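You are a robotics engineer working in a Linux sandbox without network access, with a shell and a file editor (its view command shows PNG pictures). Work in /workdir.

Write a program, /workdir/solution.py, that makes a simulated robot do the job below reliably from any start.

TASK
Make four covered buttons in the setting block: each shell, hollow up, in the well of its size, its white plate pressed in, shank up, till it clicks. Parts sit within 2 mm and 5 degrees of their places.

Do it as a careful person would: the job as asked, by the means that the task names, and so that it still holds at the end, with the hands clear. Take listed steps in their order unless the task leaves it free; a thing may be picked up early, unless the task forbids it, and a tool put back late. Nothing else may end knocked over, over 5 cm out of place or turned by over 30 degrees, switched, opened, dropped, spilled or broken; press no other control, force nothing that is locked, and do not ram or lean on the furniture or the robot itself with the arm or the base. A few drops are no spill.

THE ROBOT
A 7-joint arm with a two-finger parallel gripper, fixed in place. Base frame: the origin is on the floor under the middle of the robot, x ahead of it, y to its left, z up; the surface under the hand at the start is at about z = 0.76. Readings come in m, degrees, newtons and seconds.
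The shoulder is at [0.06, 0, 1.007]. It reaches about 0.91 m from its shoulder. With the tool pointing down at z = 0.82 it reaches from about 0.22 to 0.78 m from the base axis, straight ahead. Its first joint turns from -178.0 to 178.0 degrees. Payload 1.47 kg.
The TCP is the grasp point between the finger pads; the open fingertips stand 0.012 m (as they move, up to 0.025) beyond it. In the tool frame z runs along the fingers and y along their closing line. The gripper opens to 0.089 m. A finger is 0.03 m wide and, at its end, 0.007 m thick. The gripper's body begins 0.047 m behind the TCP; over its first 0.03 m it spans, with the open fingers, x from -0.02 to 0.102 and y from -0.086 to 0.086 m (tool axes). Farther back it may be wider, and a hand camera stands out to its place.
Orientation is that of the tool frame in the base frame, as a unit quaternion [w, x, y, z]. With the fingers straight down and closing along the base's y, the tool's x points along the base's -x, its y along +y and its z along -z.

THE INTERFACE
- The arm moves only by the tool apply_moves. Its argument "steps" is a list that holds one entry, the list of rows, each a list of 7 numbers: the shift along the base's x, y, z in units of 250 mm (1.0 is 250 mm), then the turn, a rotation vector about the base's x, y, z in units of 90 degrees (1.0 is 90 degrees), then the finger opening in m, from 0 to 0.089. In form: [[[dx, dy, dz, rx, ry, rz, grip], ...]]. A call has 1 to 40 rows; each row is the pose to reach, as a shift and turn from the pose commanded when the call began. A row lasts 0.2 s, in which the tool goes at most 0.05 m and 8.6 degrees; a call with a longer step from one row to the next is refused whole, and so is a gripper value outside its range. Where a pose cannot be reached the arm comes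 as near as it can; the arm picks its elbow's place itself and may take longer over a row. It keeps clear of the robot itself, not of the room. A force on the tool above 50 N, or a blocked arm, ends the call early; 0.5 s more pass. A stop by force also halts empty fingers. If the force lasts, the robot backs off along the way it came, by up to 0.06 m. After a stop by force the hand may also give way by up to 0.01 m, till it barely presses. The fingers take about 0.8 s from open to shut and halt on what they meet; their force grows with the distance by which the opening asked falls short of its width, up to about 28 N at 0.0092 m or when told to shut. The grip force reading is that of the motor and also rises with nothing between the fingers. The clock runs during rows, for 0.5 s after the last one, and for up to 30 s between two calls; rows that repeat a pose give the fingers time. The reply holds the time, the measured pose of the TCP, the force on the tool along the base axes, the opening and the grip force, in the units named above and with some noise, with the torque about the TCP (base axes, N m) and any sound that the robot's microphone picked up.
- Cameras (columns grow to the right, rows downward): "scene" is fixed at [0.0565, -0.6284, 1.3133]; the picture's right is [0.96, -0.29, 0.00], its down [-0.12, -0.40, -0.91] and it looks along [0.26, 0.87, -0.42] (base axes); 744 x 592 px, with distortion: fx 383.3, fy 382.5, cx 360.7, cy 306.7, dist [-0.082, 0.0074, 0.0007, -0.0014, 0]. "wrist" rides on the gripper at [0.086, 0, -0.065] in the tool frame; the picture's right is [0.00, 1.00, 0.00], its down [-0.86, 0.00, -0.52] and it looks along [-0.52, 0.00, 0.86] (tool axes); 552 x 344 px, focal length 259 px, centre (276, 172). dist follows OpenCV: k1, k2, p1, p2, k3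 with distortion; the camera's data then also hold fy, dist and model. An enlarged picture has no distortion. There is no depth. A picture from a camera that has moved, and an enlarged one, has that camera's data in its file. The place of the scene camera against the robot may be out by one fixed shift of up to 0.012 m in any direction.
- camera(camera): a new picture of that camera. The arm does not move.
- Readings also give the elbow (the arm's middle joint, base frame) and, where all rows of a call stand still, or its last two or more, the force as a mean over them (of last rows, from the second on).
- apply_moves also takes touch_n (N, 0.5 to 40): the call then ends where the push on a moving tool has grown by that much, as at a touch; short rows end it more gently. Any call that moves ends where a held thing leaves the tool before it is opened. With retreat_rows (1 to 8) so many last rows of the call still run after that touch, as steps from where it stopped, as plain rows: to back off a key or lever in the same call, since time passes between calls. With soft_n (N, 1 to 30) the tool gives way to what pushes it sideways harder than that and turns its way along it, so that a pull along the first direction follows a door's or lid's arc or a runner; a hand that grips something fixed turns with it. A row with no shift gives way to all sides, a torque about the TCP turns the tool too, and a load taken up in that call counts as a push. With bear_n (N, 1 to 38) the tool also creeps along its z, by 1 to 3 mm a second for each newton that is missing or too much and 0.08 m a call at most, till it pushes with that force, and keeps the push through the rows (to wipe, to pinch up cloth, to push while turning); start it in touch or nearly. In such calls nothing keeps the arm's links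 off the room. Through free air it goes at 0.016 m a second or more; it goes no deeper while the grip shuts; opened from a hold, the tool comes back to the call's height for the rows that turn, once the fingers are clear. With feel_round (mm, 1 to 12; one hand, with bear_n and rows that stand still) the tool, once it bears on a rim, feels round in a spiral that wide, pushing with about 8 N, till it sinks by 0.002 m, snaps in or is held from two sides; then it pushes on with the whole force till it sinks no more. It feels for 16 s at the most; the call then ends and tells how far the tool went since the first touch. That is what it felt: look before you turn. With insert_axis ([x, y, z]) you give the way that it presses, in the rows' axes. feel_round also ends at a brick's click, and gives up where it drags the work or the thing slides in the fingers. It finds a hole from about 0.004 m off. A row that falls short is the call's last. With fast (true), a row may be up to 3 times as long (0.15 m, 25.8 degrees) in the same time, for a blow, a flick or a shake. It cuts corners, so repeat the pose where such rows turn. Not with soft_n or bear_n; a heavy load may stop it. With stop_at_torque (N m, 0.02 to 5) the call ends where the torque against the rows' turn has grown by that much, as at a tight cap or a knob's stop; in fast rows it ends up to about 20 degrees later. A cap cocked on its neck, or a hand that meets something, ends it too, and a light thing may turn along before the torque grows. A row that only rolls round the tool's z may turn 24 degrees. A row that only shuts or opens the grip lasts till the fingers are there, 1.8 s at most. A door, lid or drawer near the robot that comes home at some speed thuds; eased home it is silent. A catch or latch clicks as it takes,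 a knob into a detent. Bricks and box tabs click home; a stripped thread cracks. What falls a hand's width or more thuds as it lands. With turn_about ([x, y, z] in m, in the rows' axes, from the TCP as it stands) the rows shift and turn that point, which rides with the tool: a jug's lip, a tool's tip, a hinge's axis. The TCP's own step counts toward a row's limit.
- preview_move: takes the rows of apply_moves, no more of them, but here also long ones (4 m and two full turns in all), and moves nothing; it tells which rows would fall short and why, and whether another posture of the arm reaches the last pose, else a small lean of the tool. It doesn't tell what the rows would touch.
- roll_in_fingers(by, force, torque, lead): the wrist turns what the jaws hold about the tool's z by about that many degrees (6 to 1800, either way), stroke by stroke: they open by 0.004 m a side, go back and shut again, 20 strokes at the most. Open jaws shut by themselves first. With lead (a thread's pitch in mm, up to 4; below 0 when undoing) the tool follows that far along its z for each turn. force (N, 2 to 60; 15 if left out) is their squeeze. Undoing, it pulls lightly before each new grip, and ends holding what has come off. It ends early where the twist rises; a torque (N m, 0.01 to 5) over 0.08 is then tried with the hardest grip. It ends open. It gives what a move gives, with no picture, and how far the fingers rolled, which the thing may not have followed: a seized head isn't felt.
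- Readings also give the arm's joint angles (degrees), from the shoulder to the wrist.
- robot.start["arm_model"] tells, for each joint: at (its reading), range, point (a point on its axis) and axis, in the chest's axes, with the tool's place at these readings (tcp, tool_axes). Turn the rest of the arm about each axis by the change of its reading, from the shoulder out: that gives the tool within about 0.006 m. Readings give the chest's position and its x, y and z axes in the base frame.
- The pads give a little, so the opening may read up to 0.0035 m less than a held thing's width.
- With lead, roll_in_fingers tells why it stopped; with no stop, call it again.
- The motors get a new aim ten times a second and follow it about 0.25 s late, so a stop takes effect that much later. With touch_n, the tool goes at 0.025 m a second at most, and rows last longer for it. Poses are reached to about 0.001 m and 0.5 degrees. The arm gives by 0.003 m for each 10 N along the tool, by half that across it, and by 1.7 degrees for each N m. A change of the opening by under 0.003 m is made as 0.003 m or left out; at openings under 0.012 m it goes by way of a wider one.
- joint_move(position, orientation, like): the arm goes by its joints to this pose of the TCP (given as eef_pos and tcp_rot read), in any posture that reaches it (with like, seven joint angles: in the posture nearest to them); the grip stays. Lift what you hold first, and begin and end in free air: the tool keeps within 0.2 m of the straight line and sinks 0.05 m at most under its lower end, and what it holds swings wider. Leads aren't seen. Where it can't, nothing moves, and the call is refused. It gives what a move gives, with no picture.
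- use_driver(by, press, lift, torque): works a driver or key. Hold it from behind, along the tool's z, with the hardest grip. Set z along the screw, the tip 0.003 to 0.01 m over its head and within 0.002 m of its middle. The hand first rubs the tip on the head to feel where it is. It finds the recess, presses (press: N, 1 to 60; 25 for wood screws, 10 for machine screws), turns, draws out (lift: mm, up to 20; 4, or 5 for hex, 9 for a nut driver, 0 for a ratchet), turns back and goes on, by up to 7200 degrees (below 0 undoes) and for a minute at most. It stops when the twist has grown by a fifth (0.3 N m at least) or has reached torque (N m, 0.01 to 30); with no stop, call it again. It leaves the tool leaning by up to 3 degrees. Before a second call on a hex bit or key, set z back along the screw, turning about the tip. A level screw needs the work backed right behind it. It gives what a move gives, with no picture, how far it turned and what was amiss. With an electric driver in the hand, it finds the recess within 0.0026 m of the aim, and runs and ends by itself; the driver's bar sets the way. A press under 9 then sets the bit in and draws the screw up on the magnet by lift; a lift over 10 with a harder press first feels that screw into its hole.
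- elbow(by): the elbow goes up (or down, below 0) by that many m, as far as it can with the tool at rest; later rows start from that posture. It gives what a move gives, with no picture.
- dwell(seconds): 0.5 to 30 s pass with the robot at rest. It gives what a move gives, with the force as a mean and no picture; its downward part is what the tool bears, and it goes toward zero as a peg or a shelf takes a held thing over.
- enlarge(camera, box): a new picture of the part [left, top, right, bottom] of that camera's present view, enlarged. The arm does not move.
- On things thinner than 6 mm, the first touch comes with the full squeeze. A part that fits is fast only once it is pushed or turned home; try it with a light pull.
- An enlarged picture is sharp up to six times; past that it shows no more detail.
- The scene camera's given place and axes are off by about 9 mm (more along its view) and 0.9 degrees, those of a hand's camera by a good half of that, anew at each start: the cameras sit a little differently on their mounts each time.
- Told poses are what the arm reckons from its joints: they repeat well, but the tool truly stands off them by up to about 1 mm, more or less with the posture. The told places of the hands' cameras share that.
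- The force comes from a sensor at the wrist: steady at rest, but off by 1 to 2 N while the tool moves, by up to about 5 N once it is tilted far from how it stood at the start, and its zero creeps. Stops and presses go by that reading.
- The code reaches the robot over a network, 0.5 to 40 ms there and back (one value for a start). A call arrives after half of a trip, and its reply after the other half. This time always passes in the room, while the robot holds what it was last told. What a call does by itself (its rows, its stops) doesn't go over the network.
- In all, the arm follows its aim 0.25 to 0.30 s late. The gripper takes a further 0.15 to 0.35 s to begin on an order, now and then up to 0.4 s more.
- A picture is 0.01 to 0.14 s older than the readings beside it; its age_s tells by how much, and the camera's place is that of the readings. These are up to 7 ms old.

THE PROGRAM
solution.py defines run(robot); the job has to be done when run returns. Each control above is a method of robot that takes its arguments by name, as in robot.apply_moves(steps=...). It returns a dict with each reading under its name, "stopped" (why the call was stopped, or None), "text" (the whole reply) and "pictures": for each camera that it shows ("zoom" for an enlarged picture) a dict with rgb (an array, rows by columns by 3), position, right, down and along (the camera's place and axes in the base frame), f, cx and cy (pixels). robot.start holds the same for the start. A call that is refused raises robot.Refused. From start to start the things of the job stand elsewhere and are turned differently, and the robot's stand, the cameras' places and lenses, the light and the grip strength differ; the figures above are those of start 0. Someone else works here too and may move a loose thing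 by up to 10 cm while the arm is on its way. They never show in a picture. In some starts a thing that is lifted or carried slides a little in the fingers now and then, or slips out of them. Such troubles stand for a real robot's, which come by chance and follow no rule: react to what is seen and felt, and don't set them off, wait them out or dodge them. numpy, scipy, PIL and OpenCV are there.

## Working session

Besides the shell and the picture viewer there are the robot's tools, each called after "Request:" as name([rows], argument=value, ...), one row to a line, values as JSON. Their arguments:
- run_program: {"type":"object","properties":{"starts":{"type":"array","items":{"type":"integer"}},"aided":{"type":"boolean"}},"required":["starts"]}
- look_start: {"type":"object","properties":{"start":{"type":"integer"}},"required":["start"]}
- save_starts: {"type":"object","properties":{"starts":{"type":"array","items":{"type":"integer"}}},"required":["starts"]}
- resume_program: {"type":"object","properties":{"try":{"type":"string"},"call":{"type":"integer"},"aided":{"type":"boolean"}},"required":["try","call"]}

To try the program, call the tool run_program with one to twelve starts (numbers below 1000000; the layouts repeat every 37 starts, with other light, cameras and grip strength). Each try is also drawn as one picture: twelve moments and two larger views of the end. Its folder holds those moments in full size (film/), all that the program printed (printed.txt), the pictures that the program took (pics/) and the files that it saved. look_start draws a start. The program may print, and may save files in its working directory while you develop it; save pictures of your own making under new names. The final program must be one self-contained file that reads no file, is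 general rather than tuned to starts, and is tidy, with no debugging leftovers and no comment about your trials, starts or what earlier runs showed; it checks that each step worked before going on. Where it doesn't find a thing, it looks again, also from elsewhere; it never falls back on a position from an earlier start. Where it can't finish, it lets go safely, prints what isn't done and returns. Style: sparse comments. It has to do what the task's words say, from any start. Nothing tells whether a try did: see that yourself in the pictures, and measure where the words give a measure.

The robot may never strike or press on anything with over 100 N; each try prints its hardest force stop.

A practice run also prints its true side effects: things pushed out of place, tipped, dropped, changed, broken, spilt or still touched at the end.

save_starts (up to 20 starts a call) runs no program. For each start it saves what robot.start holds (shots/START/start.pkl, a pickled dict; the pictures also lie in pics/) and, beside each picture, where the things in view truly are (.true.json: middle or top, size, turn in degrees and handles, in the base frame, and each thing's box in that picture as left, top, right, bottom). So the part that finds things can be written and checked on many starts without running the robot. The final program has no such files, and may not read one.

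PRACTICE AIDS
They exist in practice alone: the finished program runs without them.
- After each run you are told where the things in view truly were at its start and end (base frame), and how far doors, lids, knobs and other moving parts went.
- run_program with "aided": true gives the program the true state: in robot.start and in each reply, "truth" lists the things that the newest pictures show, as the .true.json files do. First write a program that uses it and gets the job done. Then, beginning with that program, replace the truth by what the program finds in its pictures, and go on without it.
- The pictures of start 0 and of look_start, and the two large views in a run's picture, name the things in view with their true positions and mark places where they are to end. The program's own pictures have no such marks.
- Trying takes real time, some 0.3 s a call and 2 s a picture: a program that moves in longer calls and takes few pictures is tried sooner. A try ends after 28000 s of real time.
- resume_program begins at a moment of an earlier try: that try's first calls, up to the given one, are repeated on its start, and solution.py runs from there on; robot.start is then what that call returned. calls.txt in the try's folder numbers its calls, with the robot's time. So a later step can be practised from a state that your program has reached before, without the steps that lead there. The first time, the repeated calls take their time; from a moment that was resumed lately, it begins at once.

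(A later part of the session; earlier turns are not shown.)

Request:
run_program(starts=[27,28,29,30,31,32,33,34,35,36], aided=false)

```text
start 27: the program ran to its end; ended at 485 s after 376 calls; force stops 0; side effects: none; picture: runs/017_start27/film.png
truly, at the start (base frame, m): setting block middle [0.438, 0.348, 0.771], turned 30.0 degrees; red button shell middle [0.33, 0.561, 0.766], turned 34.0 degrees; yellow button shell middle [0.107, 0.501, 0.766], turned 9.0 degrees; green button shell middle [0.189, 0.416, 0.766], turned -1.0 degrees; blue button shell middle [0.271, 0.453, 0.766], turned 89.0 degrees; tiny button plate middle [0.551, 0.278, 0.767], turned 157.0 degrees; small button plate middle [0.562, 0.142, 0.767], turned -106.0 degrees; medium button plate middle [0.744, 0.117, 0.767], turned -135.0 degrees; large button plate middle [0.48, 0.198, 0.767], turned -153.0 degrees
truly, at the end (base frame, m): setting block middle [0.438, 0.348, 0.771], turned 30.0 degrees; red button shell middle [0.35, 0.299, 0.78], turned 15.0 degrees; yellow button shell middle [0.397, 0.326, 0.781], turned -31.0 degrees; green button shell middle [0.45, 0.357, 0.782], turned -33.0 degrees; blue button shell middle [0.511, 0.392, 0.782], turned 77.0 degrees; tiny button plate middle [0.35, 0.299, 0.789], turned 175.0 degrees; small button plate middle [0.397, 0.326, 0.789], turned -78.0 degrees; medium button plate middle [0.45, 0.356, 0.79], turned -102.0 degrees; large button plate middle [0.511, 0.392, 0.791], turned -137.0 degrees; french curve middle [0.554, 0.441, 0.761], turned -49.0 degrees; set square middle [0.388, 0.673, 0.761], turned -41.0 degrees
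4 of 4 buttons are made.

start 28: the program ran to its end; ended at 473 s after 362 calls; force stops 0; side effects: none; picture: runs/017_start28/film.png
truly, at the start (base frame, m): setting block middle [0.442, 0.437, 0.77], turned -40.0 degrees; red button shell middle [0.417, 0.222, 0.766], turned -119.0 degrees; yellow button shell middle [0.453, 0.269, 0.766], turned 28.0 degrees; green button shell middle [0.357, 0.332, 0.766], turned 120.0 degrees; blue button shell middle [0.246, 0.513, 0.766], turned -30.0 degrees; tiny button plate middle [0.705, 0.145, 0.767], turned 54.0 degrees; small button plate middle [0.568, 0.091, 0.767], turned 134.0 degrees; medium button plate middle [0.579, 0.274, 0.767], turned 89.0 degrees; large button plate middle [0.672, 0.228, 0.767], turned -59.0 degrees
truly, at the end (base frame, m): setting block middle [0.442, 0.437, 0.77], turned -40.0 degrees; red button shell middle [0.366, 0.504, 0.78], turned -93.0 degrees; yellow button shell middle [0.407, 0.469, 0.78], turned 46.0 degrees; green button shell middle [0.455, 0.429, 0.78], turned 119.0 degrees; blue button shell middle [0.509, 0.384, 0.78], turned -60.0 degrees; tiny button plate middle [0.366, 0.504, 0.788], turned 101.0 degrees; small button plate middle [0.407, 0.469, 0.788], turned 176.0 degrees; medium button plate middle [0.455, 0.429, 0.788], turned 108.0 degrees; large button plate middle [0.509, 0.384, 0.788], turned -39.0 degrees; set square middle [0.494, 0.638, 0.761], turned -41.0 degrees; french curve middle [0.66, 0.405, 0.761], turned -49.0 degrees; measurement slip middle [0.587, 0.806, 0.76], its own corners [[0.586, 0.716, 0.76], [0.672, 0.776, 0.76], [0.587, 0.897, 0.76], [0.501, 0.837, 0.76]], 100% lying open
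4 of 4 buttons are made.

start 29: the program ran to its end; ended at 486 s after 363 calls; force stops 0; side effects: none; picture: runs/017_start29/film.png
truly, at the start (base frame, m): setting block middle [0.464, 0.475, 0.771], turned 46.0 degrees; red button shell middle [0.26, 0.508, 0.766], turned 103.0 degrees; yellow button shell middle [0.265, 0.424, 0.766], turned 3.0 degrees; green button shell middle [0.394, 0.53, 0.766], turned -24.0 degrees; blue button shell middle [0.582, 0.334, 0.766], turned -43.0 degrees; tiny button plate middle [0.626, 0.259, 0.767], turned -85.0 degrees; small button plate middle [0.551, 0.127, 0.767], turned 59.0 degrees; medium button plate middle [0.482, 0.305, 0.767], turned 2.0 degrees; large button plate middle [0.451, 0.219, 0.767], turned -175.0 degrees; french curve middle [0.624, 0.44, 0.761], turned -49.0 degrees; set square middle [0.459, 0.673, 0.761], turned -41.0 degrees
truly, at the end (base frame, m): setting block middle [0.464, 0.475, 0.771], turned 46.0 degrees; red button shell middle [0.392, 0.404, 0.78], turned 87.0 degrees; yellow button shell middle [0.43, 0.443, 0.781], turned -9.0 degrees; green button shell middle [0.472, 0.487, 0.782], turned -11.0 degrees; blue button shell middle [0.521, 0.538, 0.782], turned 34.0 degrees; tiny button plate middle [0.392, 0.404, 0.789], turned -59.0 degrees; small button plate middle [0.43, 0.443, 0.789], turned 95.0 degrees; medium button plate middle [0.472, 0.487, 0.79], turned 13.0 degrees; large button plate middle [0.521, 0.538, 0.791], turned -155.0 degrees; french curve middle [0.624, 0.44, 0.761], turned -49.0 degrees; set square middle [0.459, 0.673, 0.761], turned -41.0 degrees
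4 of 4 buttons are made.

start 30: the program ran to its end; ended at 466 s after 361 calls; force stops 0; side effects: none; picture: runs/017_start30/film.png
truly, at the start (base frame, m): setting block middle [0.442, 0.519, 0.77], turned 50.0 degrees; red button shell middle [0.351, 0.625, 0.766], turned 2.0 degrees; yellow button shell middle [0.288, 0.548, 0.766], turned 23.0 degrees; green button shell middle [0.279, 0.658, 0.766], turned -92.0 degrees; blue button shell middle [0.573, 0.375, 0.766], turned -180.0 degrees; tiny button plate middle [0.71, 0.171, 0.767], turned -114.0 degrees; small button plate middle [0.632, 0.335, 0.767], turned 48.0 degrees; medium button plate middle [0.492, 0.333, 0.767], turned -25.0 degrees; large button plate middle [0.705, 0.304, 0.767], turned -160.0 degrees
truly, at the end (base frame, m): setting block middle [0.442, 0.52, 0.77], turned 50.0 degrees; red button shell middle [0.375, 0.444, 0.78], turned -7.0 degrees; yellow button shell middle [0.411, 0.485, 0.78], turned 9.0 degrees; green button shell middle [0.45, 0.532, 0.78], turned -111.0 degrees; blue button shell middle [0.496, 0.585, 0.78], turned -162.0 degrees; tiny button plate middle [0.375, 0.444, 0.788], turned -74.0 degrees; small button plate middle [0.411, 0.485, 0.788], turned 72.0 degrees; medium button plate middle [0.45, 0.532, 0.788], turned -9.0 degrees; large button plate middle [0.496, 0.585, 0.788], turned -133.0 degrees; french curve middle [0.66, 0.547, 0.761], turned -49.0 degrees; set square middle [0.494, 0.779, 0.761], turned -41.0 degrees
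4 of 4 buttons are made.

start 31: the program ran to its end; ended at 467 s after 362 calls; force stops 0; side effects: none; picture: runs/017_start31/film.png
truly, at the start (base frame, m): setting block middle [0.533, 0.424, 0.77], turned -41.0 degrees; red button shell middle [0.35, 0.497, 0.766], turned -17.0 degrees; yellow button shell middle [0.226, 0.496, 0.766], turned -73.0 degrees; green button shell middle [0.377, 0.414, 0.766], turned 70.0 degrees; blue button shell middle [0.362, 0.576, 0.766], turned -146.0 degrees; tiny button plate middle [0.626, 0.256, 0.767], turned -1.0 degrees; small button plate middle [0.769, 0.282, 0.767], turned 77.0 degrees; medium button plate middle [0.586, 0.15, 0.767], turned 179.0 degrees; large button plate middle [0.72, 0.196, 0.767], turned 38.0 degrees; french curve middle [0.66, 0.476, 0.761], turned -49.0 degrees
truly, at the end (base frame, m): setting block middle [0.533, 0.424, 0.77], turned -41.0 degrees; red button shell middle [0.458, 0.492, 0.78], turned -25.0 degrees; yellow button shell middle [0.499, 0.456, 0.78], turned -99.0 degrees; green button shell middle [0.545, 0.415, 0.78], turned 58.0 degrees; blue button shell middle [0.598, 0.369, 0.78], turned -175.0 degrees; tiny button plate middle [0.458, 0.492, 0.788], turned 26.0 degrees; small button plate middle [0.499, 0.456, 0.788], turned 101.0 degrees; medium button plate middle [0.545, 0.415, 0.788], turned -156.0 degrees; large button plate middle [0.598, 0.369, 0.788], turned 56.0 degrees; french curve middle [0.66, 0.476, 0.761], turned -49.0 degrees; set square middle [0.494, 0.708, 0.761], turned -41.0 degrees; measurement slip middle [0.587, 0.877, 0.76], its own corners [[0.586, 0.786, 0.76], [0.672, 0.846, 0.76], [0.587, 0.968,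 0.76], [0.501, 0.907, 0.76]], 100% lying open
4 of 4 buttons are made.

start 32: the program ran to its end; ended at 505 s after 384 calls; force stops 0; side effects: none; picture: runs/017_start32/film.png
truly, at the start (base frame, m): setting block middle [0.533, 0.315, 0.77], turned -134.0 degrees; red button shell middle [0.352, 0.419, 0.766], turned 113.0 degrees; yellow button shell middle [0.296, 0.576, 0.766], turned 98.0 degrees; green button shell middle [0.398, 0.485, 0.766], turned -143.0 degrees; blue button shell middle [0.402, 0.308, 0.766], turned 43.0 degrees; tiny button plate middle [0.803, 0.094, 0.767], turned 128.0 degrees; small button plate middle [0.676, 0.178, 0.767], turned 104.0 degrees; medium button plate middle [0.662, 0.298, 0.767], turned -24.0 degrees; large button plate middle [0.758, 0.009, 0.767], turned 108.0 degrees
truly, at the end (base frame, m): setting block middle [0.533, 0.315, 0.77], turned -134.0 degrees; red button shell middle [0.604, 0.387, 0.78], turned 96.0 degrees; yellow button shell middle [0.566, 0.347, 0.78], turned 68.0 degrees; green button shell middle [0.524, 0.303, 0.78], turned -164.0 degrees; blue button shell middle [0.476, 0.252, 0.78], turned 72.0 degrees; tiny button plate middle [0.604, 0.387, 0.788], turned 157.0 degrees; small button plate middle [0.566, 0.347, 0.788], turned 122.0 degrees; medium button plate middle [0.524, 0.303, 0.788], turned -16.0 degrees; large button plate middle [0.476, 0.252, 0.788], turned 137.0 degrees; french curve middle [0.695, 0.441, 0.761], turned -49.0 degrees; set square middle [0.529, 0.673, 0.761], turned -41.0 degrees
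4 of 4 buttons are made.

start 33: the program ran to its end; ended at 556 s after 429 calls; force stops 0; side effects: none; picture: runs/017_start33/film.png
truly, at the start (base frame, m): setting block middle [0.562, 0.21, 0.77], turned -90.0 degrees; red button shell middle [0.403, 0.143, 0.766], turned 96.0 degrees; yellow button shell middle [0.466, 0.193, 0.766], turned 67.0 degrees; green button shell middle [0.453, 0.261, 0.766], turned 158.0 degrees; blue button shell middle [0.562, 0.411, 0.766], turned -3.0 degrees; tiny button plate middle [0.441, 0.018, 0.767], turned -155.0 degrees; small button plate middle [0.609, -0.022, 0.767], turned 22.0 degrees; medium button plate middle [0.642, 0.109, 0.767], turned 97.0 degrees; large button plate middle [0.474, 0.089, 0.767], turned 18.0 degrees
truly, at the end (base frame, m): setting block middle [0.562, 0.21, 0.77], turned -90.0 degrees; red button shell middle [0.564, 0.31, 0.78], turned -137.0 degrees; yellow button shell middle [0.564, 0.257, 0.78], turned 66.0 degrees; green button shell middle [0.564, 0.195, 0.78], turned 146.0 degrees; blue button shell middle [0.564, 0.125, 0.78], turned -20.0 degrees; tiny button plate middle [0.564, 0.31, 0.788], turned -15.0 degrees; small button plate middle [0.564, 0.257, 0.788], turned 51.0 degrees; medium button plate middle [0.564, 0.195, 0.788], turned 108.0 degrees; large button plate middle [0.564, 0.125, 0.788], turned 20.0 degrees; french curve middle [0.703, 0.17, 0.761], turned -94.0 degrees; set square middle [0.75, 0.451, 0.761], turned -86.0 degrees
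4 of 4 buttons are made.

start 34: the program ran to its end; ended at 485 s after 365 calls; force stops 0; side effects: none; picture: runs/017_start34/film.png
truly, at the start (base frame, m): setting block middle [0.567, 0.461, 0.77], turned -44.0 degrees; red button shell middle [0.306, 0.642, 0.766], turned -65.0 degrees; yellow button shell middle [0.268, 0.583, 0.766], turned -103.0 degrees; green button shell middle [0.443, 0.65, 0.766], turned 142.0 degrees; blue button shell middle [0.389, 0.567, 0.766], turned -131.0 degrees; tiny button plate middle [0.571, 0.309, 0.767], turned 63.0 degrees; small button plate middle [0.698, 0.152, 0.767], turned 158.0 degrees; medium button plate middle [0.622, 0.194, 0.767], turned -102.0 degrees; large button plate middle [0.638, 0.277, 0.767], turned -40.0 degrees
truly, at the end (base frame, m): setting block middle [0.567, 0.461, 0.77], turned -44.0 degrees; red button shell middle [0.495, 0.532, 0.78], turned -84.0 degrees; yellow button shell middle [0.534, 0.495, 0.78], turned -126.0 degrees; green button shell middle [0.579, 0.452, 0.78], turned 123.0 degrees; blue button shell middle [0.63, 0.404, 0.78], turned -155.0 degrees; tiny button plate middle [0.495, 0.532, 0.788], turned 83.0 degrees; small button plate middle [0.534, 0.495, 0.788], turned -169.0 degrees; medium button plate middle [0.579, 0.452, 0.788], turned -80.0 degrees; large button plate middle [0.63, 0.404, 0.788], turned -31.0 degrees; french curve middle [0.695, 0.511, 0.761], turned -49.0 degrees; set square middle [0.529, 0.744, 0.761], turned -41.0 degrees; measurement slip middle [0.622, 0.912, 0.76], its own corners [[0.622, 0.821, 0.76], [0.708, 0.882, 0.76], [0.623, 1.003, 0.76], [0.537, 0.943, 0.76]], 100% lying open
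4 of 4 buttons are made.

start 35: the program ran to its end; ended at 514 s after 397 calls; force stops 0; side effects: none; picture: runs/017_start35/film.png
truly, at the start (base frame, m): setting block middle [0.337, 0.522, 0.77], turned 131.0 degrees; red button shell middle [0.658, 0.337, 0.766], turned 141.0 degrees; yellow button shell middle [0.351, 0.323, 0.766], turned -92.0 degrees; green button shell middle [0.312, 0.407, 0.766], turned -162.0 degrees; blue button shell middle [0.192, 0.515, 0.766], turned -108.0 degrees; tiny button plate middle [0.582, 0.237, 0.767], turned -139.0 degrees; small button plate middle [0.658, 0.252, 0.767], turned 90.0 degrees; medium button plate middle [0.454, 0.315, 0.767], turned -88.0 degrees; large button plate middle [0.541, 0.145, 0.767], turned -94.0 degrees
truly, at the end (base frame, m): setting block middle [0.337, 0.522, 0.77], turned 131.0 degrees; red button shell middle [0.402, 0.445, 0.78], turned 164.0 degrees; yellow button shell middle [0.366, 0.485, 0.78], turned -84.0 degrees; green button shell middle [0.325, 0.532, 0.78], turned -156.0 degrees; blue button shell middle [0.28, 0.585, 0.78], turned -114.0 degrees; tiny button plate middle [0.402, 0.445, 0.788], turned -112.0 degrees; small button plate middle [0.366, 0.485, 0.788], turned 126.0 degrees; medium button plate middle [0.325, 0.532, 0.788], turned -63.0 degrees; large button plate middle [0.28, 0.585, 0.788], turned -44.0 degrees; french curve middle [0.589, 0.476, 0.761], turned -49.0 degrees; set square middle [0.423, 0.708, 0.761], turned -41.0 degrees
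4 of 4 buttons are made.

start 36: the program ran to its end; ended at 496 s after 383 calls; force stops 0; side effects: none; picture: runs/017_start36/film.png
truly, at the start (base frame, m): setting block middle [0.373, 0.49, 0.771], turned 32.0 degrees; red button shell middle [0.244, 0.54, 0.766], turned 1.0 degrees; yellow button shell middle [0.141, 0.546, 0.766], turned 43.0 degrees; green button shell middle [0.272, 0.678, 0.766], turned -10.0 degrees; blue button shell middle [0.496, 0.358, 0.766], turned 5.0 degrees; tiny button plate middle [0.563, 0.141, 0.767], turned 34.0 degrees; small button plate middle [0.457, 0.278, 0.767], turned -99.0 degrees; medium button plate middle [0.723, 0.184, 0.767], turned -178.0 degrees; large button plate middle [0.549, 0.254, 0.767], turned 82.0 degrees; french curve middle [0.553, 0.511, 0.761], turned -49.0 degrees; set square middle [0.388, 0.744, 0.761], turned -41.0 degrees
truly, at the end (base frame, m): setting block middle [0.373, 0.49, 0.771], turned 32.0 degrees; red button shell middle [0.287, 0.437, 0.78], turned -8.0 degrees; yellow button shell middle [0.333, 0.467, 0.781], turned 24.0 degrees; green button shell middle [0.385, 0.499, 0.782], turned -26.0 degrees; blue button shell middle [0.444, 0.536, 0.782], turned 20.0 degrees; tiny button plate middle [0.287, 0.437, 0.789], turned 81.0 degrees; small button plate middle [0.333, 0.467, 0.789], turned -74.0 degrees; medium button plate middle [0.385, 0.499, 0.79], turned -131.0 degrees; large button plate middle [0.444, 0.536, 0.791], turned 109.0 degrees; french curve middle [0.553, 0.511, 0.761], turned -49.0 degrees; set square middle [0.388, 0.744, 0.761], turned -41.0 degrees
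4 of 4 buttons are made.
```

```bash
cd /workdir && ls runs/017_start33 runs/017_start33/film; sed -n 1,6p runs/017_start33/calls.txt | cut -c1-300; for d in runs/017_*; do echo "$d snaps=$(grep -ciE 'snap|click' $d/calls.txt) left=$(grep -ci 'left the tool' $d/calls.txt) thud=$(grep -ci thud $d/calls.txt) :: $(cat $d/printed.txt | tr '\n' ' ')"; done
```

```text
runs/017_start33:
calls.txt
film
film.png
pics
printed.txt
solution.py

runs/017_start33/film:
00_0s.png
01_25s.png
02_50s.png
03_85s.png
04_110s.png
05_136s.png
06_173s.png
07_215s.png
08_268s.png
09_372s.png
10_460s.png
11_556s.png
1 3.8 s joint_move
2 4.8 s dwell
3 4.8 s camera
4 7.4 s joint_move
5 8.4 s dwell
6 8.5 s camera
runs/017_start27 snaps=0 left=0 thud=0 :: 4 of 4 buttons are made. 
runs/017_start28 snaps=0 left=0 thud=0 :: 4 of 4 buttons are made. 
runs/017_start29 snaps=0 left=0 thud=0 :: 4 of 4 buttons are made. 
runs/017_start30 snaps=0 left=0 thud=0 :: 4 of 4 buttons are made. 
runs/017_start31 snaps=0 left=0 thud=0 :: 4 of 4 buttons are made. 
runs/017_start32 snaps=0 left=0 thud=0 :: 4 of 4 buttons are made. 
runs/017_start33 snaps=0 left=0 thud=0 :: 4 of 4 buttons are made. 
runs/017_start34 snaps=0 left=0 thud=0 :: 4 of 4 buttons are made. 
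runs/017_start35 snaps=0 left=0 thud=0 :: 4 of 4 buttons are made. 
runs/017_start36 snaps=0 left=0 thud=0 :: 4 of 4 buttons are made. 
```

View /workdir/runs/017_start33/film.png

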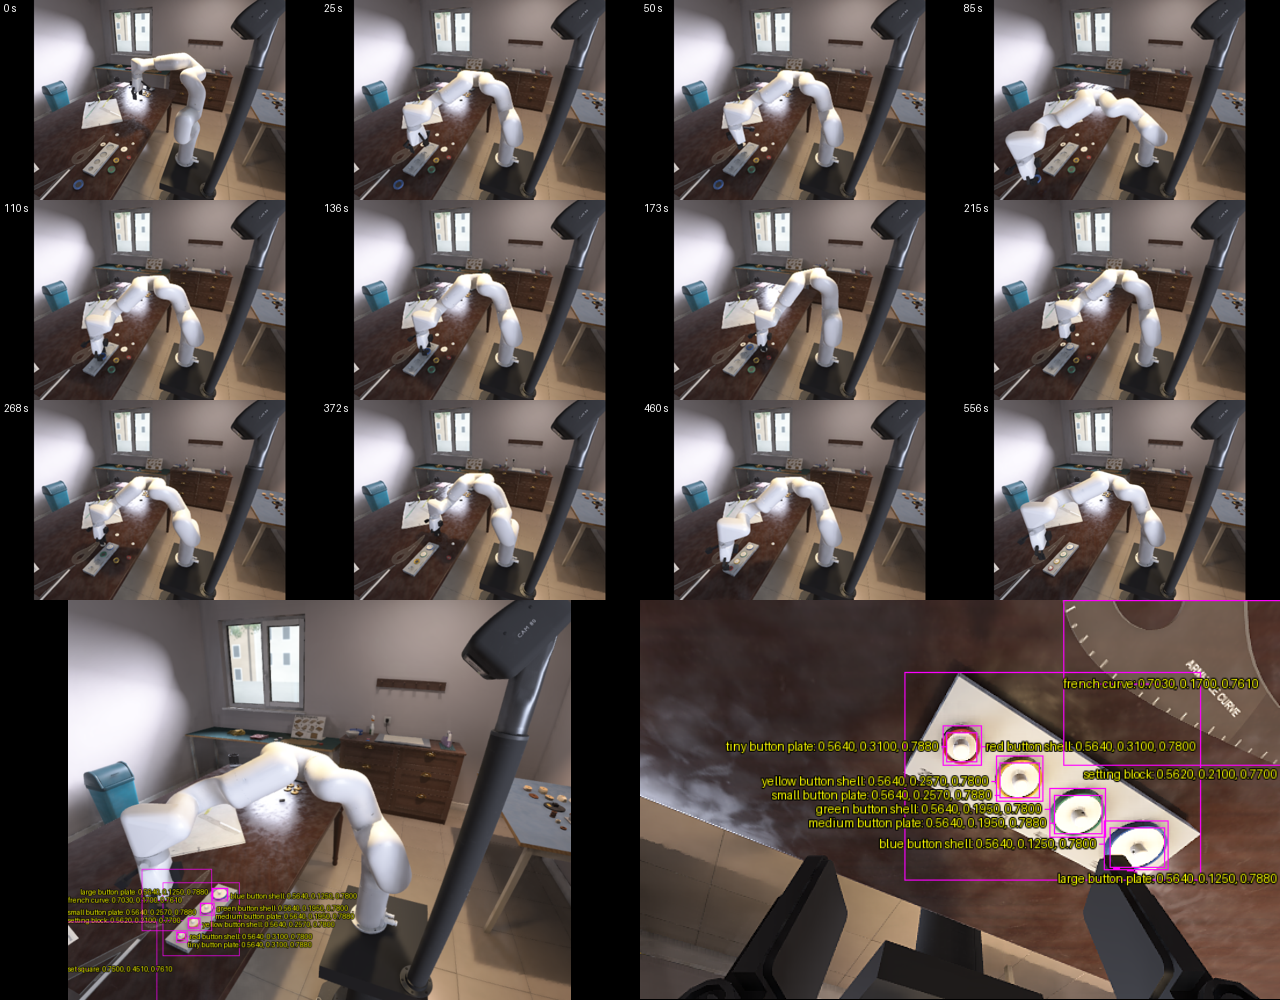

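```bash
cd /workdir && ls runs/017_start33/pics | head -5; ls runs/017_start33/pics | wc -l; python3 - <<'E'
import glob,re
for d in sorted(glob.glob('runs/017_*')):
    L=[l.split() for l in open(d+'/calls.txt')]
    s=''.join({'joint_move':'J','dwell':'d','camera':'C','enlarge':'E','apply_moves':'a'}[l[3]] for l in L)
    s=re.sub(r'a+',lambda m:str(len(m.group())),s.replace('Jd','J'))
    print(d[-2:],s,'\n')
E
```

```text
000_scene.json
000_scene.png
000_wrist.json
000_wrist.png
003_wrist.json
166
27 JCJCJCJCJCJCJ1C1J1C1JCJ1C2J1C5J1CE2J1E6J1C1J1CE2J1E5CE10E2J1CE2J1E5CEE5E2J1C13E2J1CE2J1E5CE10E2JCJ1CE2J1E5CEE5E2J1C12E2J1CE2J1E6CE7E2J1CE2J1E5CEE5E2J1C9E2J1CE2J1E7CE10E2J1CE2J1E6CEE7E2J1C8E2 

28 JCJCJCJCJCJCJCJ1C1JCJC1J1C7J1CE2J1E5CE12E2J1CE2J1E6CEE7E2J1C10E2J1CE2J1E5CE10E2J1CE2J1E7CEE5E2J1C11E2J1CE2J1E5CE12E2JCJ1CE2J1E7CEE5E2J1C9E2J1CE2J1E7CE10E2J1CE2J1E5CEE5E2J1C12E2 

29 JCJCJCJCJCJ1C1JCJC1J1C7J1CE2J1E5CE7E2J1CE2J1E6CEE6E2J1C14E2J1CE2J1E5CE6E2J1CE2J1E2J1C1J1CE2J1E5CEE5E2J1C12E2J1CE2J1E5CE12E2J1CE2J1E5CEE6E2J1C12E2J1CE2J1E5CE10E2J1CE2J1E5CEE5E2J1C11E2 

30 JCJCJCJCJ1CJ1C1JCJ1C1J1C7J1CE2J1E5CE10E2J1CE2J1E5CEE7E2J1C11E2J1CE2J1E7CE12E2J1CE2J1E5CEE7E2J1C15E2J1CE2J1E5CE12E2J1CE2J1E7CEE6E2J1C12E2J1CE2J1E7CE7E2J1CE2J1E6CEE6E2J1C9E2 

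31 JCJCJCJCJ1C1J1C1JCJ1C2J1C7J1CE2J1E7CE10E2J1CE2J1E5CEE5E2J1C10E2J1CE2J1E5CE12E2J1CE2J1E5CEE7E2J1C12E2J1CE2J1E5CE12E2J1CE2J1E7CEE6E2J1C14E2J1CE2J1E5CE7E2J1CE2J1E5CEE6E2J1C15E2 

32 JCJCJCJCJCJ1C1J1C1JCJ1C2J1C5J1CE2J1E6CE10E2JCJ1CE2J1E8J1C1J1CE2J1E7CEE5E2J1C9E2J1CE2J1E5CE10E2J1CE2J1E5CEE5E2J1C12E2J1CE2J1E5CE10E2J1CE2J1E5CEE5E2J1C14E2J1CE2J1E5CE12E2J1CE2J1E5CEE7E2J1C12E2 

33 JCJCJ1CJCJCJ1C1J1C1JCJ1C2J1C6J1CE2J1E7JCJCE1J1E9JCJCE1J1E7CE12E2J1CE2J1E5CEE5E2J1C14E2J1CE2J1E5CE10E2J1CE2J1E6CEE7E2J1C12E2J1CE2J1E6CE12E2J1CE2J1E5CEE7E2J1C12E2J1CE2J1E5CE10E2J1CE2J1E5J1CE2J1E7CEE7E2J1C14E2 

34 JCJCJCJCJ1C1J1C1JCJ1C2J1C7J1CE2J1E6CE12E2J1CE2J1E5CEE5E2J1C9E2J1CE2J1E5CE10E2J1CE2J1E6CEE5E2J1C15E2J1CE2J1E7CE11E2J1CE2J1E5CEE5E2J1C14E2J1CE2J1E5CE10E2J1CE2J1E5CEE7E2J1C16E2 

35 JCJCJ1C1JCJ1C1J1C1JCJ1C2J1C7J1CE2J1E7CE10E2JCJCJCJCJCJ1CE2J1E8J1C1J1CE2J1E5CEE5E2J1C11E2J1CE2J1E5CE12E2J1CE2J1E7CEE5E2J1C13E2J1CE2J1E5CE10E2J1CE2J1E5CEE5E2J1C11E2J1CE2J1E5CE11E2J1CE2J1E5CEE6E2J1C11E2 

36 JCJCJCJCJ1C1J1C1JCJ1C2J1C5J1CE2J1E7CE10E2J1CE2J1E7CEE5E2J1C14E2J1CE2J1E5CE10E2JCJCJCJ1CE2J1E2J1C1J1CE2J1E5CEE5E2J1C11E2J1CE2J1E5CE11E2J1CE2J1E7CEE5E2J1C10E2J1CE2J1E5CE10E2J1CE2J1E6CEE7E2J1C11E2 
```

```bash
cd /workdir && python3 - <<'E'
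import glob,re,os
from PIL import Image,ImageDraw
def seq(d):
    L=[l.split() for l in open(d+'/calls.txt')]
    return L,''.join({'joint_move':'J','dwell':'d','camera':'C','enlarge':'E','apply_moves':'a'}[l[3]] for l in L)
rows=[]
for n in (29,32,33,35,36):
    d=f'runs/017_start{n}'; L,s=seq(d)
    pics=sorted(p for p in glob.glob(d+'/pics/*.png') if not os.path.basename(p).startswith('000'))
    idx=[i for i,c in enumerate(s) if c in 'CE']
    assert len(idx)==len(pics),(len(idx),len(pics))
    for m in re.finditer(r'JdaE(a+)J',s):
        e=m.start()+3; k=idx.index(e)
        print(n,'call',e+1,[ (L[i][1]) for i in range(e,m.end())])
        row=Image.new('RGB',(5*330,206))
        for j,p in enumerate(pics[k-2:k+3]):
            im=Image.open(p).resize((330,206)); ImageDraw.Draw(im).text((3,3),f'{n} {os.path.basename(p)}',fill=(255,255,0)); row.paste(im,(330*j,0))
        rows.append(row)
out=Image.new('RGB',(1650,206*len(rows)))
for i,r in enumerate(rows): out.paste(r,(0,206*i))
out.save('m1.png')
E
```

```text
29 call 154 ['210.2', '211.4', '213.2', '214.5']
32 call 89 ['118.7', '120.5', '121.4', '125.0', '126.9', '128.6', '130.0', '131.0', '132.8', '134.3']
33 call 56 ['76.9', '78.7', '82.4', '83.5', '85.1', '87.6', '88.5', '89.8', '91.2']
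33 call 75 ['102.9', '104.7', '105.6', '106.5', '110.1', '111.2', '112.5', '113.9', '114.8', '116.2', '117.5']
33 call 372 ['474.8', '476.6', '477.5', '478.4', '479.8', '481.5', '484.6']
35 call 103 ['131.1', '132.8', '133.8', '134.7', '138.4', '139.6', '141.1', '142.4', '144.0', '145.2']
36 call 174 ['224.2', '225.3', '226.9', '228.6']
```

View /workdir/m1.png

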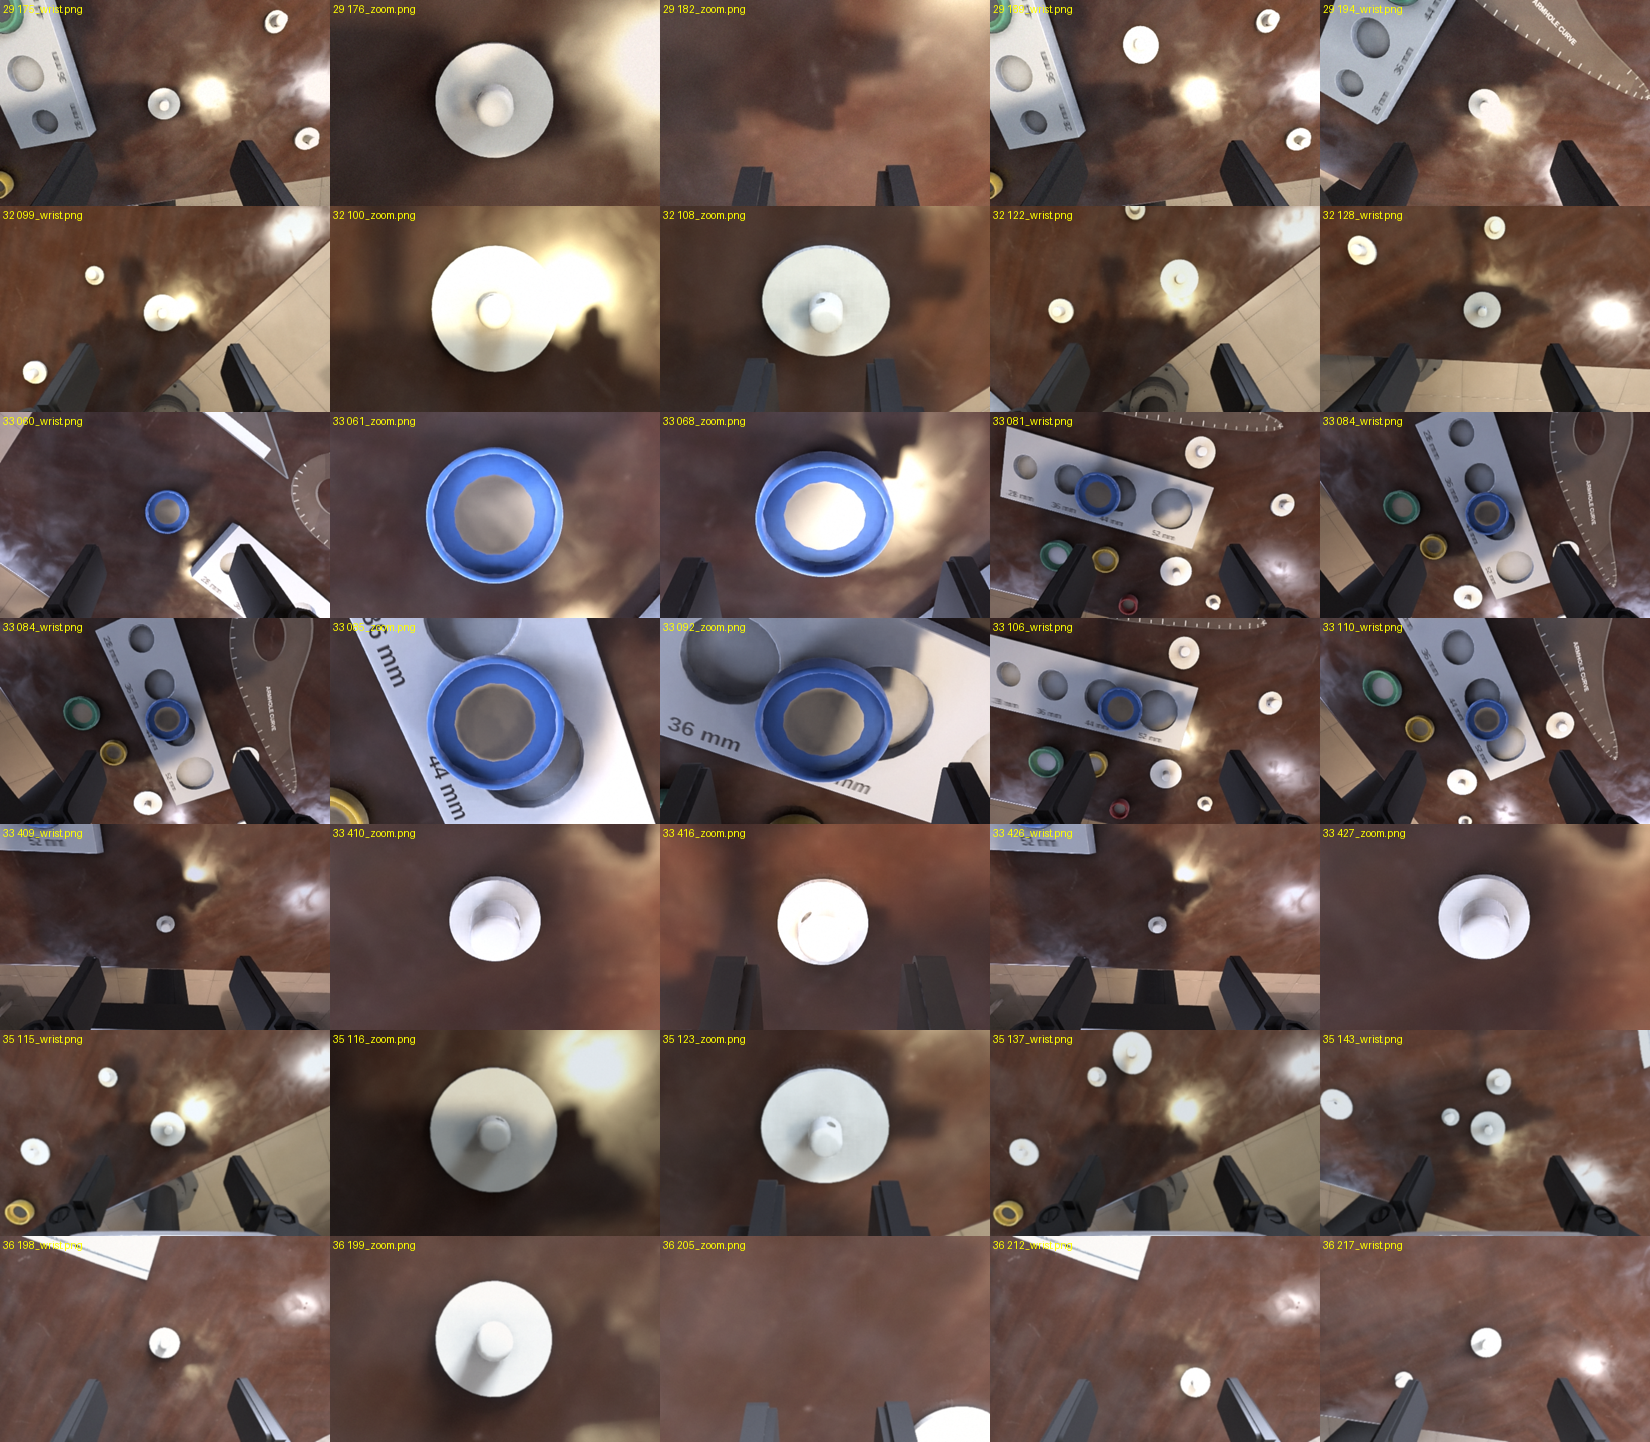

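```bash
cd /workdir && cp solution.py final_017.py && cat > solution.py <<'E'
def run(robot):
    print(robot.start['text'][:900]); print('stopped:', robot.start.get('stopped'))
E
sed -n 366,380p runs/017_start33/calls.txt
```

```text
366 467.0 s enlarge
367 468.8 s apply_moves
368 469.5 s apply_moves
369 472.6 s joint_move
370 473.6 s dwell
371 474.8 s apply_moves
372 474.8 s enlarge
373 476.6 s apply_moves
374 477.5 s apply_moves
375 478.4 s apply_moves
376 479.8 s apply_moves
377 481.5 s apply_moves
378 484.6 s joint_move
379 485.6 s dwell
380 486.6 s apply_moves
```

Request:
resume_program(try="017_start33", call=374)

```text
start 33: the program ran to its end; ended at 478 s after 0 calls; force stops 0; side effects: none; picture: runs/018_start33/film.png
truly, at the start (base frame, m): setting block middle [0.562, 0.21, 0.77], turned -90.0 degrees; red button shell middle [0.403, 0.143, 0.766], turned 96.0 degrees; yellow button shell middle [0.466, 0.193, 0.766], turned 67.0 degrees; green button shell middle [0.453, 0.261, 0.766], turned 158.0 degrees; blue button shell middle [0.562, 0.411, 0.766], turned -3.0 degrees; tiny button plate middle [0.441, 0.018, 0.767], turned -155.0 degrees; small button plate middle [0.609, -0.022, 0.767], turned 22.0 degrees; medium button plate middle [0.642, 0.109, 0.767], turned 97.0 degrees; large button plate middle [0.474, 0.089, 0.767], turned 18.0 degrees
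truly, at the end (base frame, m): setting block middle [0.562, 0.21, 0.77], turned -90.0 degrees; red button shell middle [0.564, 0.311, 0.78], turned -136.0 degrees; yellow button shell middle [0.564, 0.257, 0.78], turned 66.0 degrees; green button shell middle [0.564, 0.195, 0.78], turned 146.0 degrees; blue button shell middle [0.564, 0.125, 0.78], turned -20.0 degrees; tiny button plate middle [0.441, 0.018, 0.767], turned -155.0 degrees; small button plate middle [0.564, 0.257, 0.788], turned 51.0 degrees; medium button plate middle [0.564, 0.195, 0.788], turned 108.0 degrees; large button plate middle [0.564, 0.125, 0.788], turned 20.0 degrees; french curve middle [0.703, 0.17, 0.761], turned -94.0 degrees
time: 477.5
eef_pos: [0.4425, 0.0211, 0.8062]
tcp_rot: [-0.071, -0.591, 0.802, -0.052]
force: [-0.5, 0.2, 0.1]
torque: [-0.02, -0.09, 0.01]
width: 0.0245
grasp_force: 0.0
joint angles: [1.5, 3.3, 5.4, 142.5, -15.2, 39.4, 126.3]
elbow: [0.129, 0.007, 1.297]
joints allow a turn about the tool's z of: [50.0, -300.0]
chest position: [-0.0002, -0.0, 1.0068]
chest axes: [[1.0, 0.0, 0.0], [0.0, 1.0, 0.0], [0.0, 0.0, 1.0]]
stopped: None
```

Request:
resume_program(try="017_start33", call=375)

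```text
start 33: the program ran to its end; ended at 478 s after 0 calls; force stops 0; side effects: none; picture: runs/019_start33/film.png
truly, at the start (base frame, m): setting block middle [0.562, 0.21, 0.77], turned -90.0 degrees; red button shell middle [0.403, 0.143, 0.766], turned 96.0 degrees; yellow button shell middle [0.466, 0.193, 0.766], turned 67.0 degrees; green button shell middle [0.453, 0.261, 0.766], turned 158.0 degrees; blue button shell middle [0.562, 0.411, 0.766], turned -3.0 degrees; tiny button plate middle [0.441, 0.018, 0.767], turned -155.0 degrees; small button plate middle [0.609, -0.022, 0.767], turned 22.0 degrees; medium button plate middle [0.642, 0.109, 0.767], turned 97.0 degrees; large button plate middle [0.474, 0.089, 0.767], turned 18.0 degrees
truly, at the end (base frame, m): setting block middle [0.562, 0.21, 0.77], turned -90.0 degrees; red button shell middle [0.564, 0.311, 0.78], turned -136.0 degrees; yellow button shell middle [0.564, 0.257, 0.78], turned 66.0 degrees; green button shell middle [0.564, 0.195, 0.78], turned 146.0 degrees; blue button shell middle [0.564, 0.125, 0.78], turned -20.0 degrees; tiny button plate middle [0.441, 0.018, 0.767], turned -155.0 degrees; small button plate middle [0.564, 0.257, 0.788], turned 51.0 degrees; medium button plate middle [0.564, 0.195, 0.788], turned 108.0 degrees; large button plate middle [0.564, 0.125, 0.788], turned 20.0 degrees; french curve middle [0.703, 0.17, 0.761], turned -94.0 degrees
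time: 478.4
eef_pos: [0.4414, 0.0201, 0.8047]
tcp_rot: [-0.069, -0.589, 0.804, -0.053]
force: [-0.5, 0.3, -0.3]
torque: [-0.06, -0.1, 0.02]
width: 0.0245
grasp_force: 0.0
joint angles: [1.4, 3.2, 5.2, 143.0, -15.2, 38.7, 126.5]
elbow: [0.128, 0.006, 1.297]
joints allow a turn about the tool's z of: [50.0, -300.0]
chest position: [-0.0002, -0.0, 1.0068]
chest axes: [[1.0, 0.0, 0.0], [0.0, 1.0, 0.0], [0.0, 0.0, 1.0]]
stopped: None
```

Request:
resume_program(try="017_start33", call=373)

```text
start 33: the program ran to its end; ended at 477 s after 0 calls; force stops 0; side effects: none; picture: runs/020_start33/film.png
truly, at the start (base frame, m): setting block middle [0.562, 0.21, 0.77], turned -90.0 degrees; red button shell middle [0.403, 0.143, 0.766], turned 96.0 degrees; yellow button shell middle [0.466, 0.193, 0.766], turned 67.0 degrees; green button shell middle [0.453, 0.261, 0.766], turned 158.0 degrees; blue button shell middle [0.562, 0.411, 0.766], turned -3.0 degrees; tiny button plate middle [0.441, 0.018, 0.767], turned -155.0 degrees; small button plate middle [0.609, -0.022, 0.767], turned 22.0 degrees; medium button plate middle [0.642, 0.109, 0.767], turned 97.0 degrees; large button plate middle [0.474, 0.089, 0.767], turned 18.0 degrees
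truly, at the end (base frame, m): setting block middle [0.562, 0.21, 0.77], turned -90.0 degrees; red button shell middle [0.564, 0.311, 0.78], turned -136.0 degrees; yellow button shell middle [0.564, 0.257, 0.78], turned 66.0 degrees; green button shell middle [0.564, 0.195, 0.78], turned 146.0 degrees; blue button shell middle [0.564, 0.125, 0.78], turned -20.0 degrees; tiny button plate middle [0.441, 0.018, 0.767], turned -155.0 degrees; small button plate middle [0.564, 0.257, 0.788], turned 51.0 degrees; medium button plate middle [0.564, 0.195, 0.788], turned 108.0 degrees; large button plate middle [0.564, 0.125, 0.788], turned 20.0 degrees; french curve middle [0.703, 0.17, 0.761], turned -94.0 degrees
time: 476.6
eef_pos: [0.4424, 0.0211, 0.806]
tcp_rot: [-0.072, -0.591, 0.802, -0.053]
force: [-0.6, 0.2, 0.2]
torque: [-0.03, -0.1, 0.02]
width: 0.0245
grasp_force: 0.0
joint angles: [1.5, 3.3, 5.3, 142.5, -15.2, 39.4, 126.3]
elbow: [0.129, 0.007, 1.296]
joints allow a turn about the tool's z of: [50.0, -300.0]
chest position: [-0.0002, -0.0, 1.0068]
chest axes: [[1.0, 0.0, 0.0], [0.0, 1.0, 0.0], [0.0, 0.0, 1.0]]
stopped: None
```

```bash
cd /workdir && cp final_017.py solution.py && cmp solution.py runs/017_start33/solution.py && cmp solution.py clean.py && echo restored; grep -n "def settle" -A8 solution.py
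```

```text
restored
570:    def settle(self, target, **options):
571-        """Moves to the pose and corrects what is left. Returns whether it is there."""
572-        for _ in range(3):
573-            if self.move(target, **options) or self.at(target, 0.6 * MM):
574-                break
575-        return self.at(target, 1.5 * MM)
576-
577-    def feel(self, shift, force=3.0):
578-        """Creeps along the shift till something is touched. Returns whether that happened."""
```

```bash
cd /workdir && cat > ends.py <<'E'
import glob,re,os,sys
from PIL import Image,ImageDraw
ds=sorted(glob.glob('runs/'+sys.argv[1]+'_*')); W,H=200,125
out=Image.new('RGB',(8*W,H*((len(ds)+1)//2)))
for r,d in enumerate(ds):
    L=[l.split() for l in open(d+'/calls.txt')]
    s=''.join({'joint_move':'J','dwell':'d','camera':'C','enlarge':'E','apply_moves':'a'}[l[3]] for l in L)
    pics=sorted(p for p in glob.glob(d+'/pics/*.png') if not os.path.basename(p).startswith('000'))
    idx=[i for i,c in enumerate(s) if c in 'CE']
    ends=[m.end()-1 for m in re.finditer(r'Jda?Ca{6,}E',s)]
    for j,e in enumerate(ends[-4:]):
        im=Image.open(pics[idx.index(e)]).resize((W,H)); ImageDraw.Draw(im).text((3,3),d.split('start')[1],fill=(255,0,255)); out.paste(im,(W*(j+4*(r%2)),H*(r//2)))
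    t=re.sub(r'a+',lambda m:str(len(m.group())),s.replace('Jd','J'))
    print(d,len(ends),'presses; retries:',re.findall(r'J\d?E\d+J',t),'; extra zooms:',len(re.findall('EEE|CEE\d+EE',t)))
out.save('m1.png')
E
python3 ends.py 017 2>&1 | grep -v Warn
```

```text
  print(d,len(ends),'presses; retries:',re.findall(r'J\d?E\d+J',t),'; extra zooms:',len(re.findall('EEE|CEE\d+EE',t)))
runs/017_start27 4 presses; retries: ['J1E6J'] ; extra zooms: 0
runs/017_start28 4 presses; retries: [] ; extra zooms: 0
runs/017_start29 4 presses; retries: ['J1E2J'] ; extra zooms: 0
runs/017_start30 4 presses; retries: [] ; extra zooms: 0
runs/017_start31 4 presses; retries: [] ; extra zooms: 0
runs/017_start32 4 presses; retries: ['J1E8J'] ; extra zooms: 0
runs/017_start33 4 presses; retries: ['J1E7J', 'J1E9J', 'J1E5J'] ; extra zooms: 0
runs/017_start34 4 presses; retries: [] ; extra zooms: 0
runs/017_start35 4 presses; retries: ['J1E8J'] ; extra zooms: 0
runs/017_start36 4 presses; retries: ['J1E2J'] ; extra zooms: 0
```

View /workdir/m1.png

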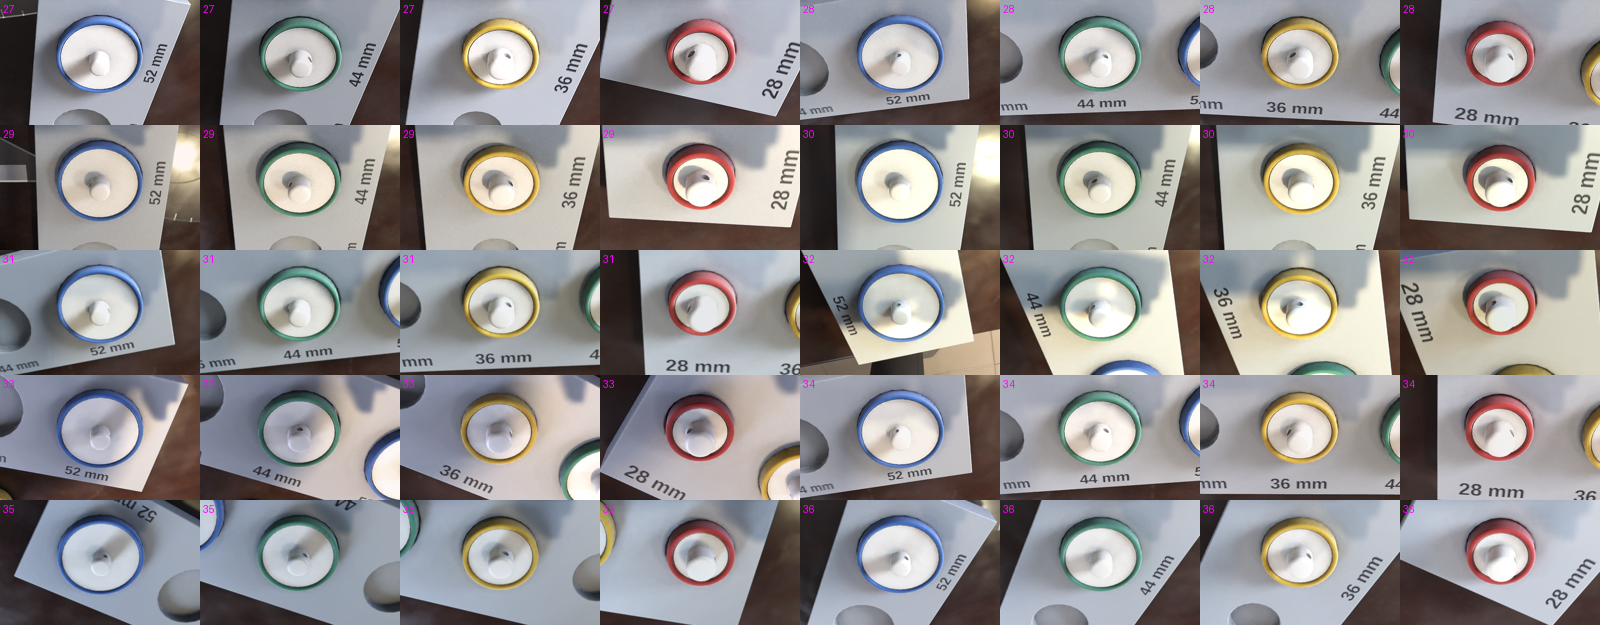

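```bash
cd /workdir && cat > retries.py <<'E'
import glob,re,os,sys
from PIL import Image,ImageDraw
rows=[]
for d in sorted(glob.glob('runs/'+sys.argv[1]+'*')):
    L=[l.split() for l in open(d+'/calls.txt')]
    s=''.join({'joint_move':'J','dwell':'d','camera':'C','enlarge':'E','apply_moves':'a'}[l[3]] for l in L)
    pics=sorted(p for p in glob.glob(d+'/pics/*.png') if not os.path.basename(p).startswith('000'))
    idx=[i for i,c in enumerate(s) if c in 'CE']
    for m in re.finditer(r'Jda?(E)a+J',s):
        e=m.start(1); k=idx.index(e)
        print(d,'call',e+1,[L[i][1] for i in range(e,m.end())])
        row=Image.new('RGB',(5*300,187))
        for j,p in enumerate(pics[k-2:k+3]):
            im=Image.open(p).resize((300,187)); ImageDraw.Draw(im).text((3,3),d.split('start')[1]+' '+os.path.basename(p),fill=(255,255,0)); row.paste(im,(300*j,0))
        rows.append(row)
out=Image.new('RGB',(1500,187*len(rows)))
for i,r in enumerate(rows): out.paste(r,(0,187*i))
out.save('m1.png')
E
python3 retries.py 017_start27
```

```text
runs/017_start27 call 57 ['75.6', '77.4', '81.2', '82.3', '83.7', '85.0', '86.3', '87.6']
```

View /workdir/m1.png

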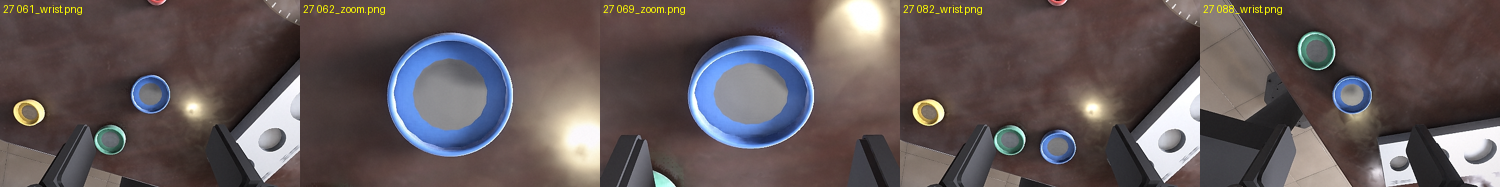

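```bash
cd /workdir && cat > solution.py <<'E'
def run(robot):
    print({k: robot.start.get(k) for k in ('time', 'eef_pos', 'force', 'width', 'stopped')})
E
```

```text
(no output)
```

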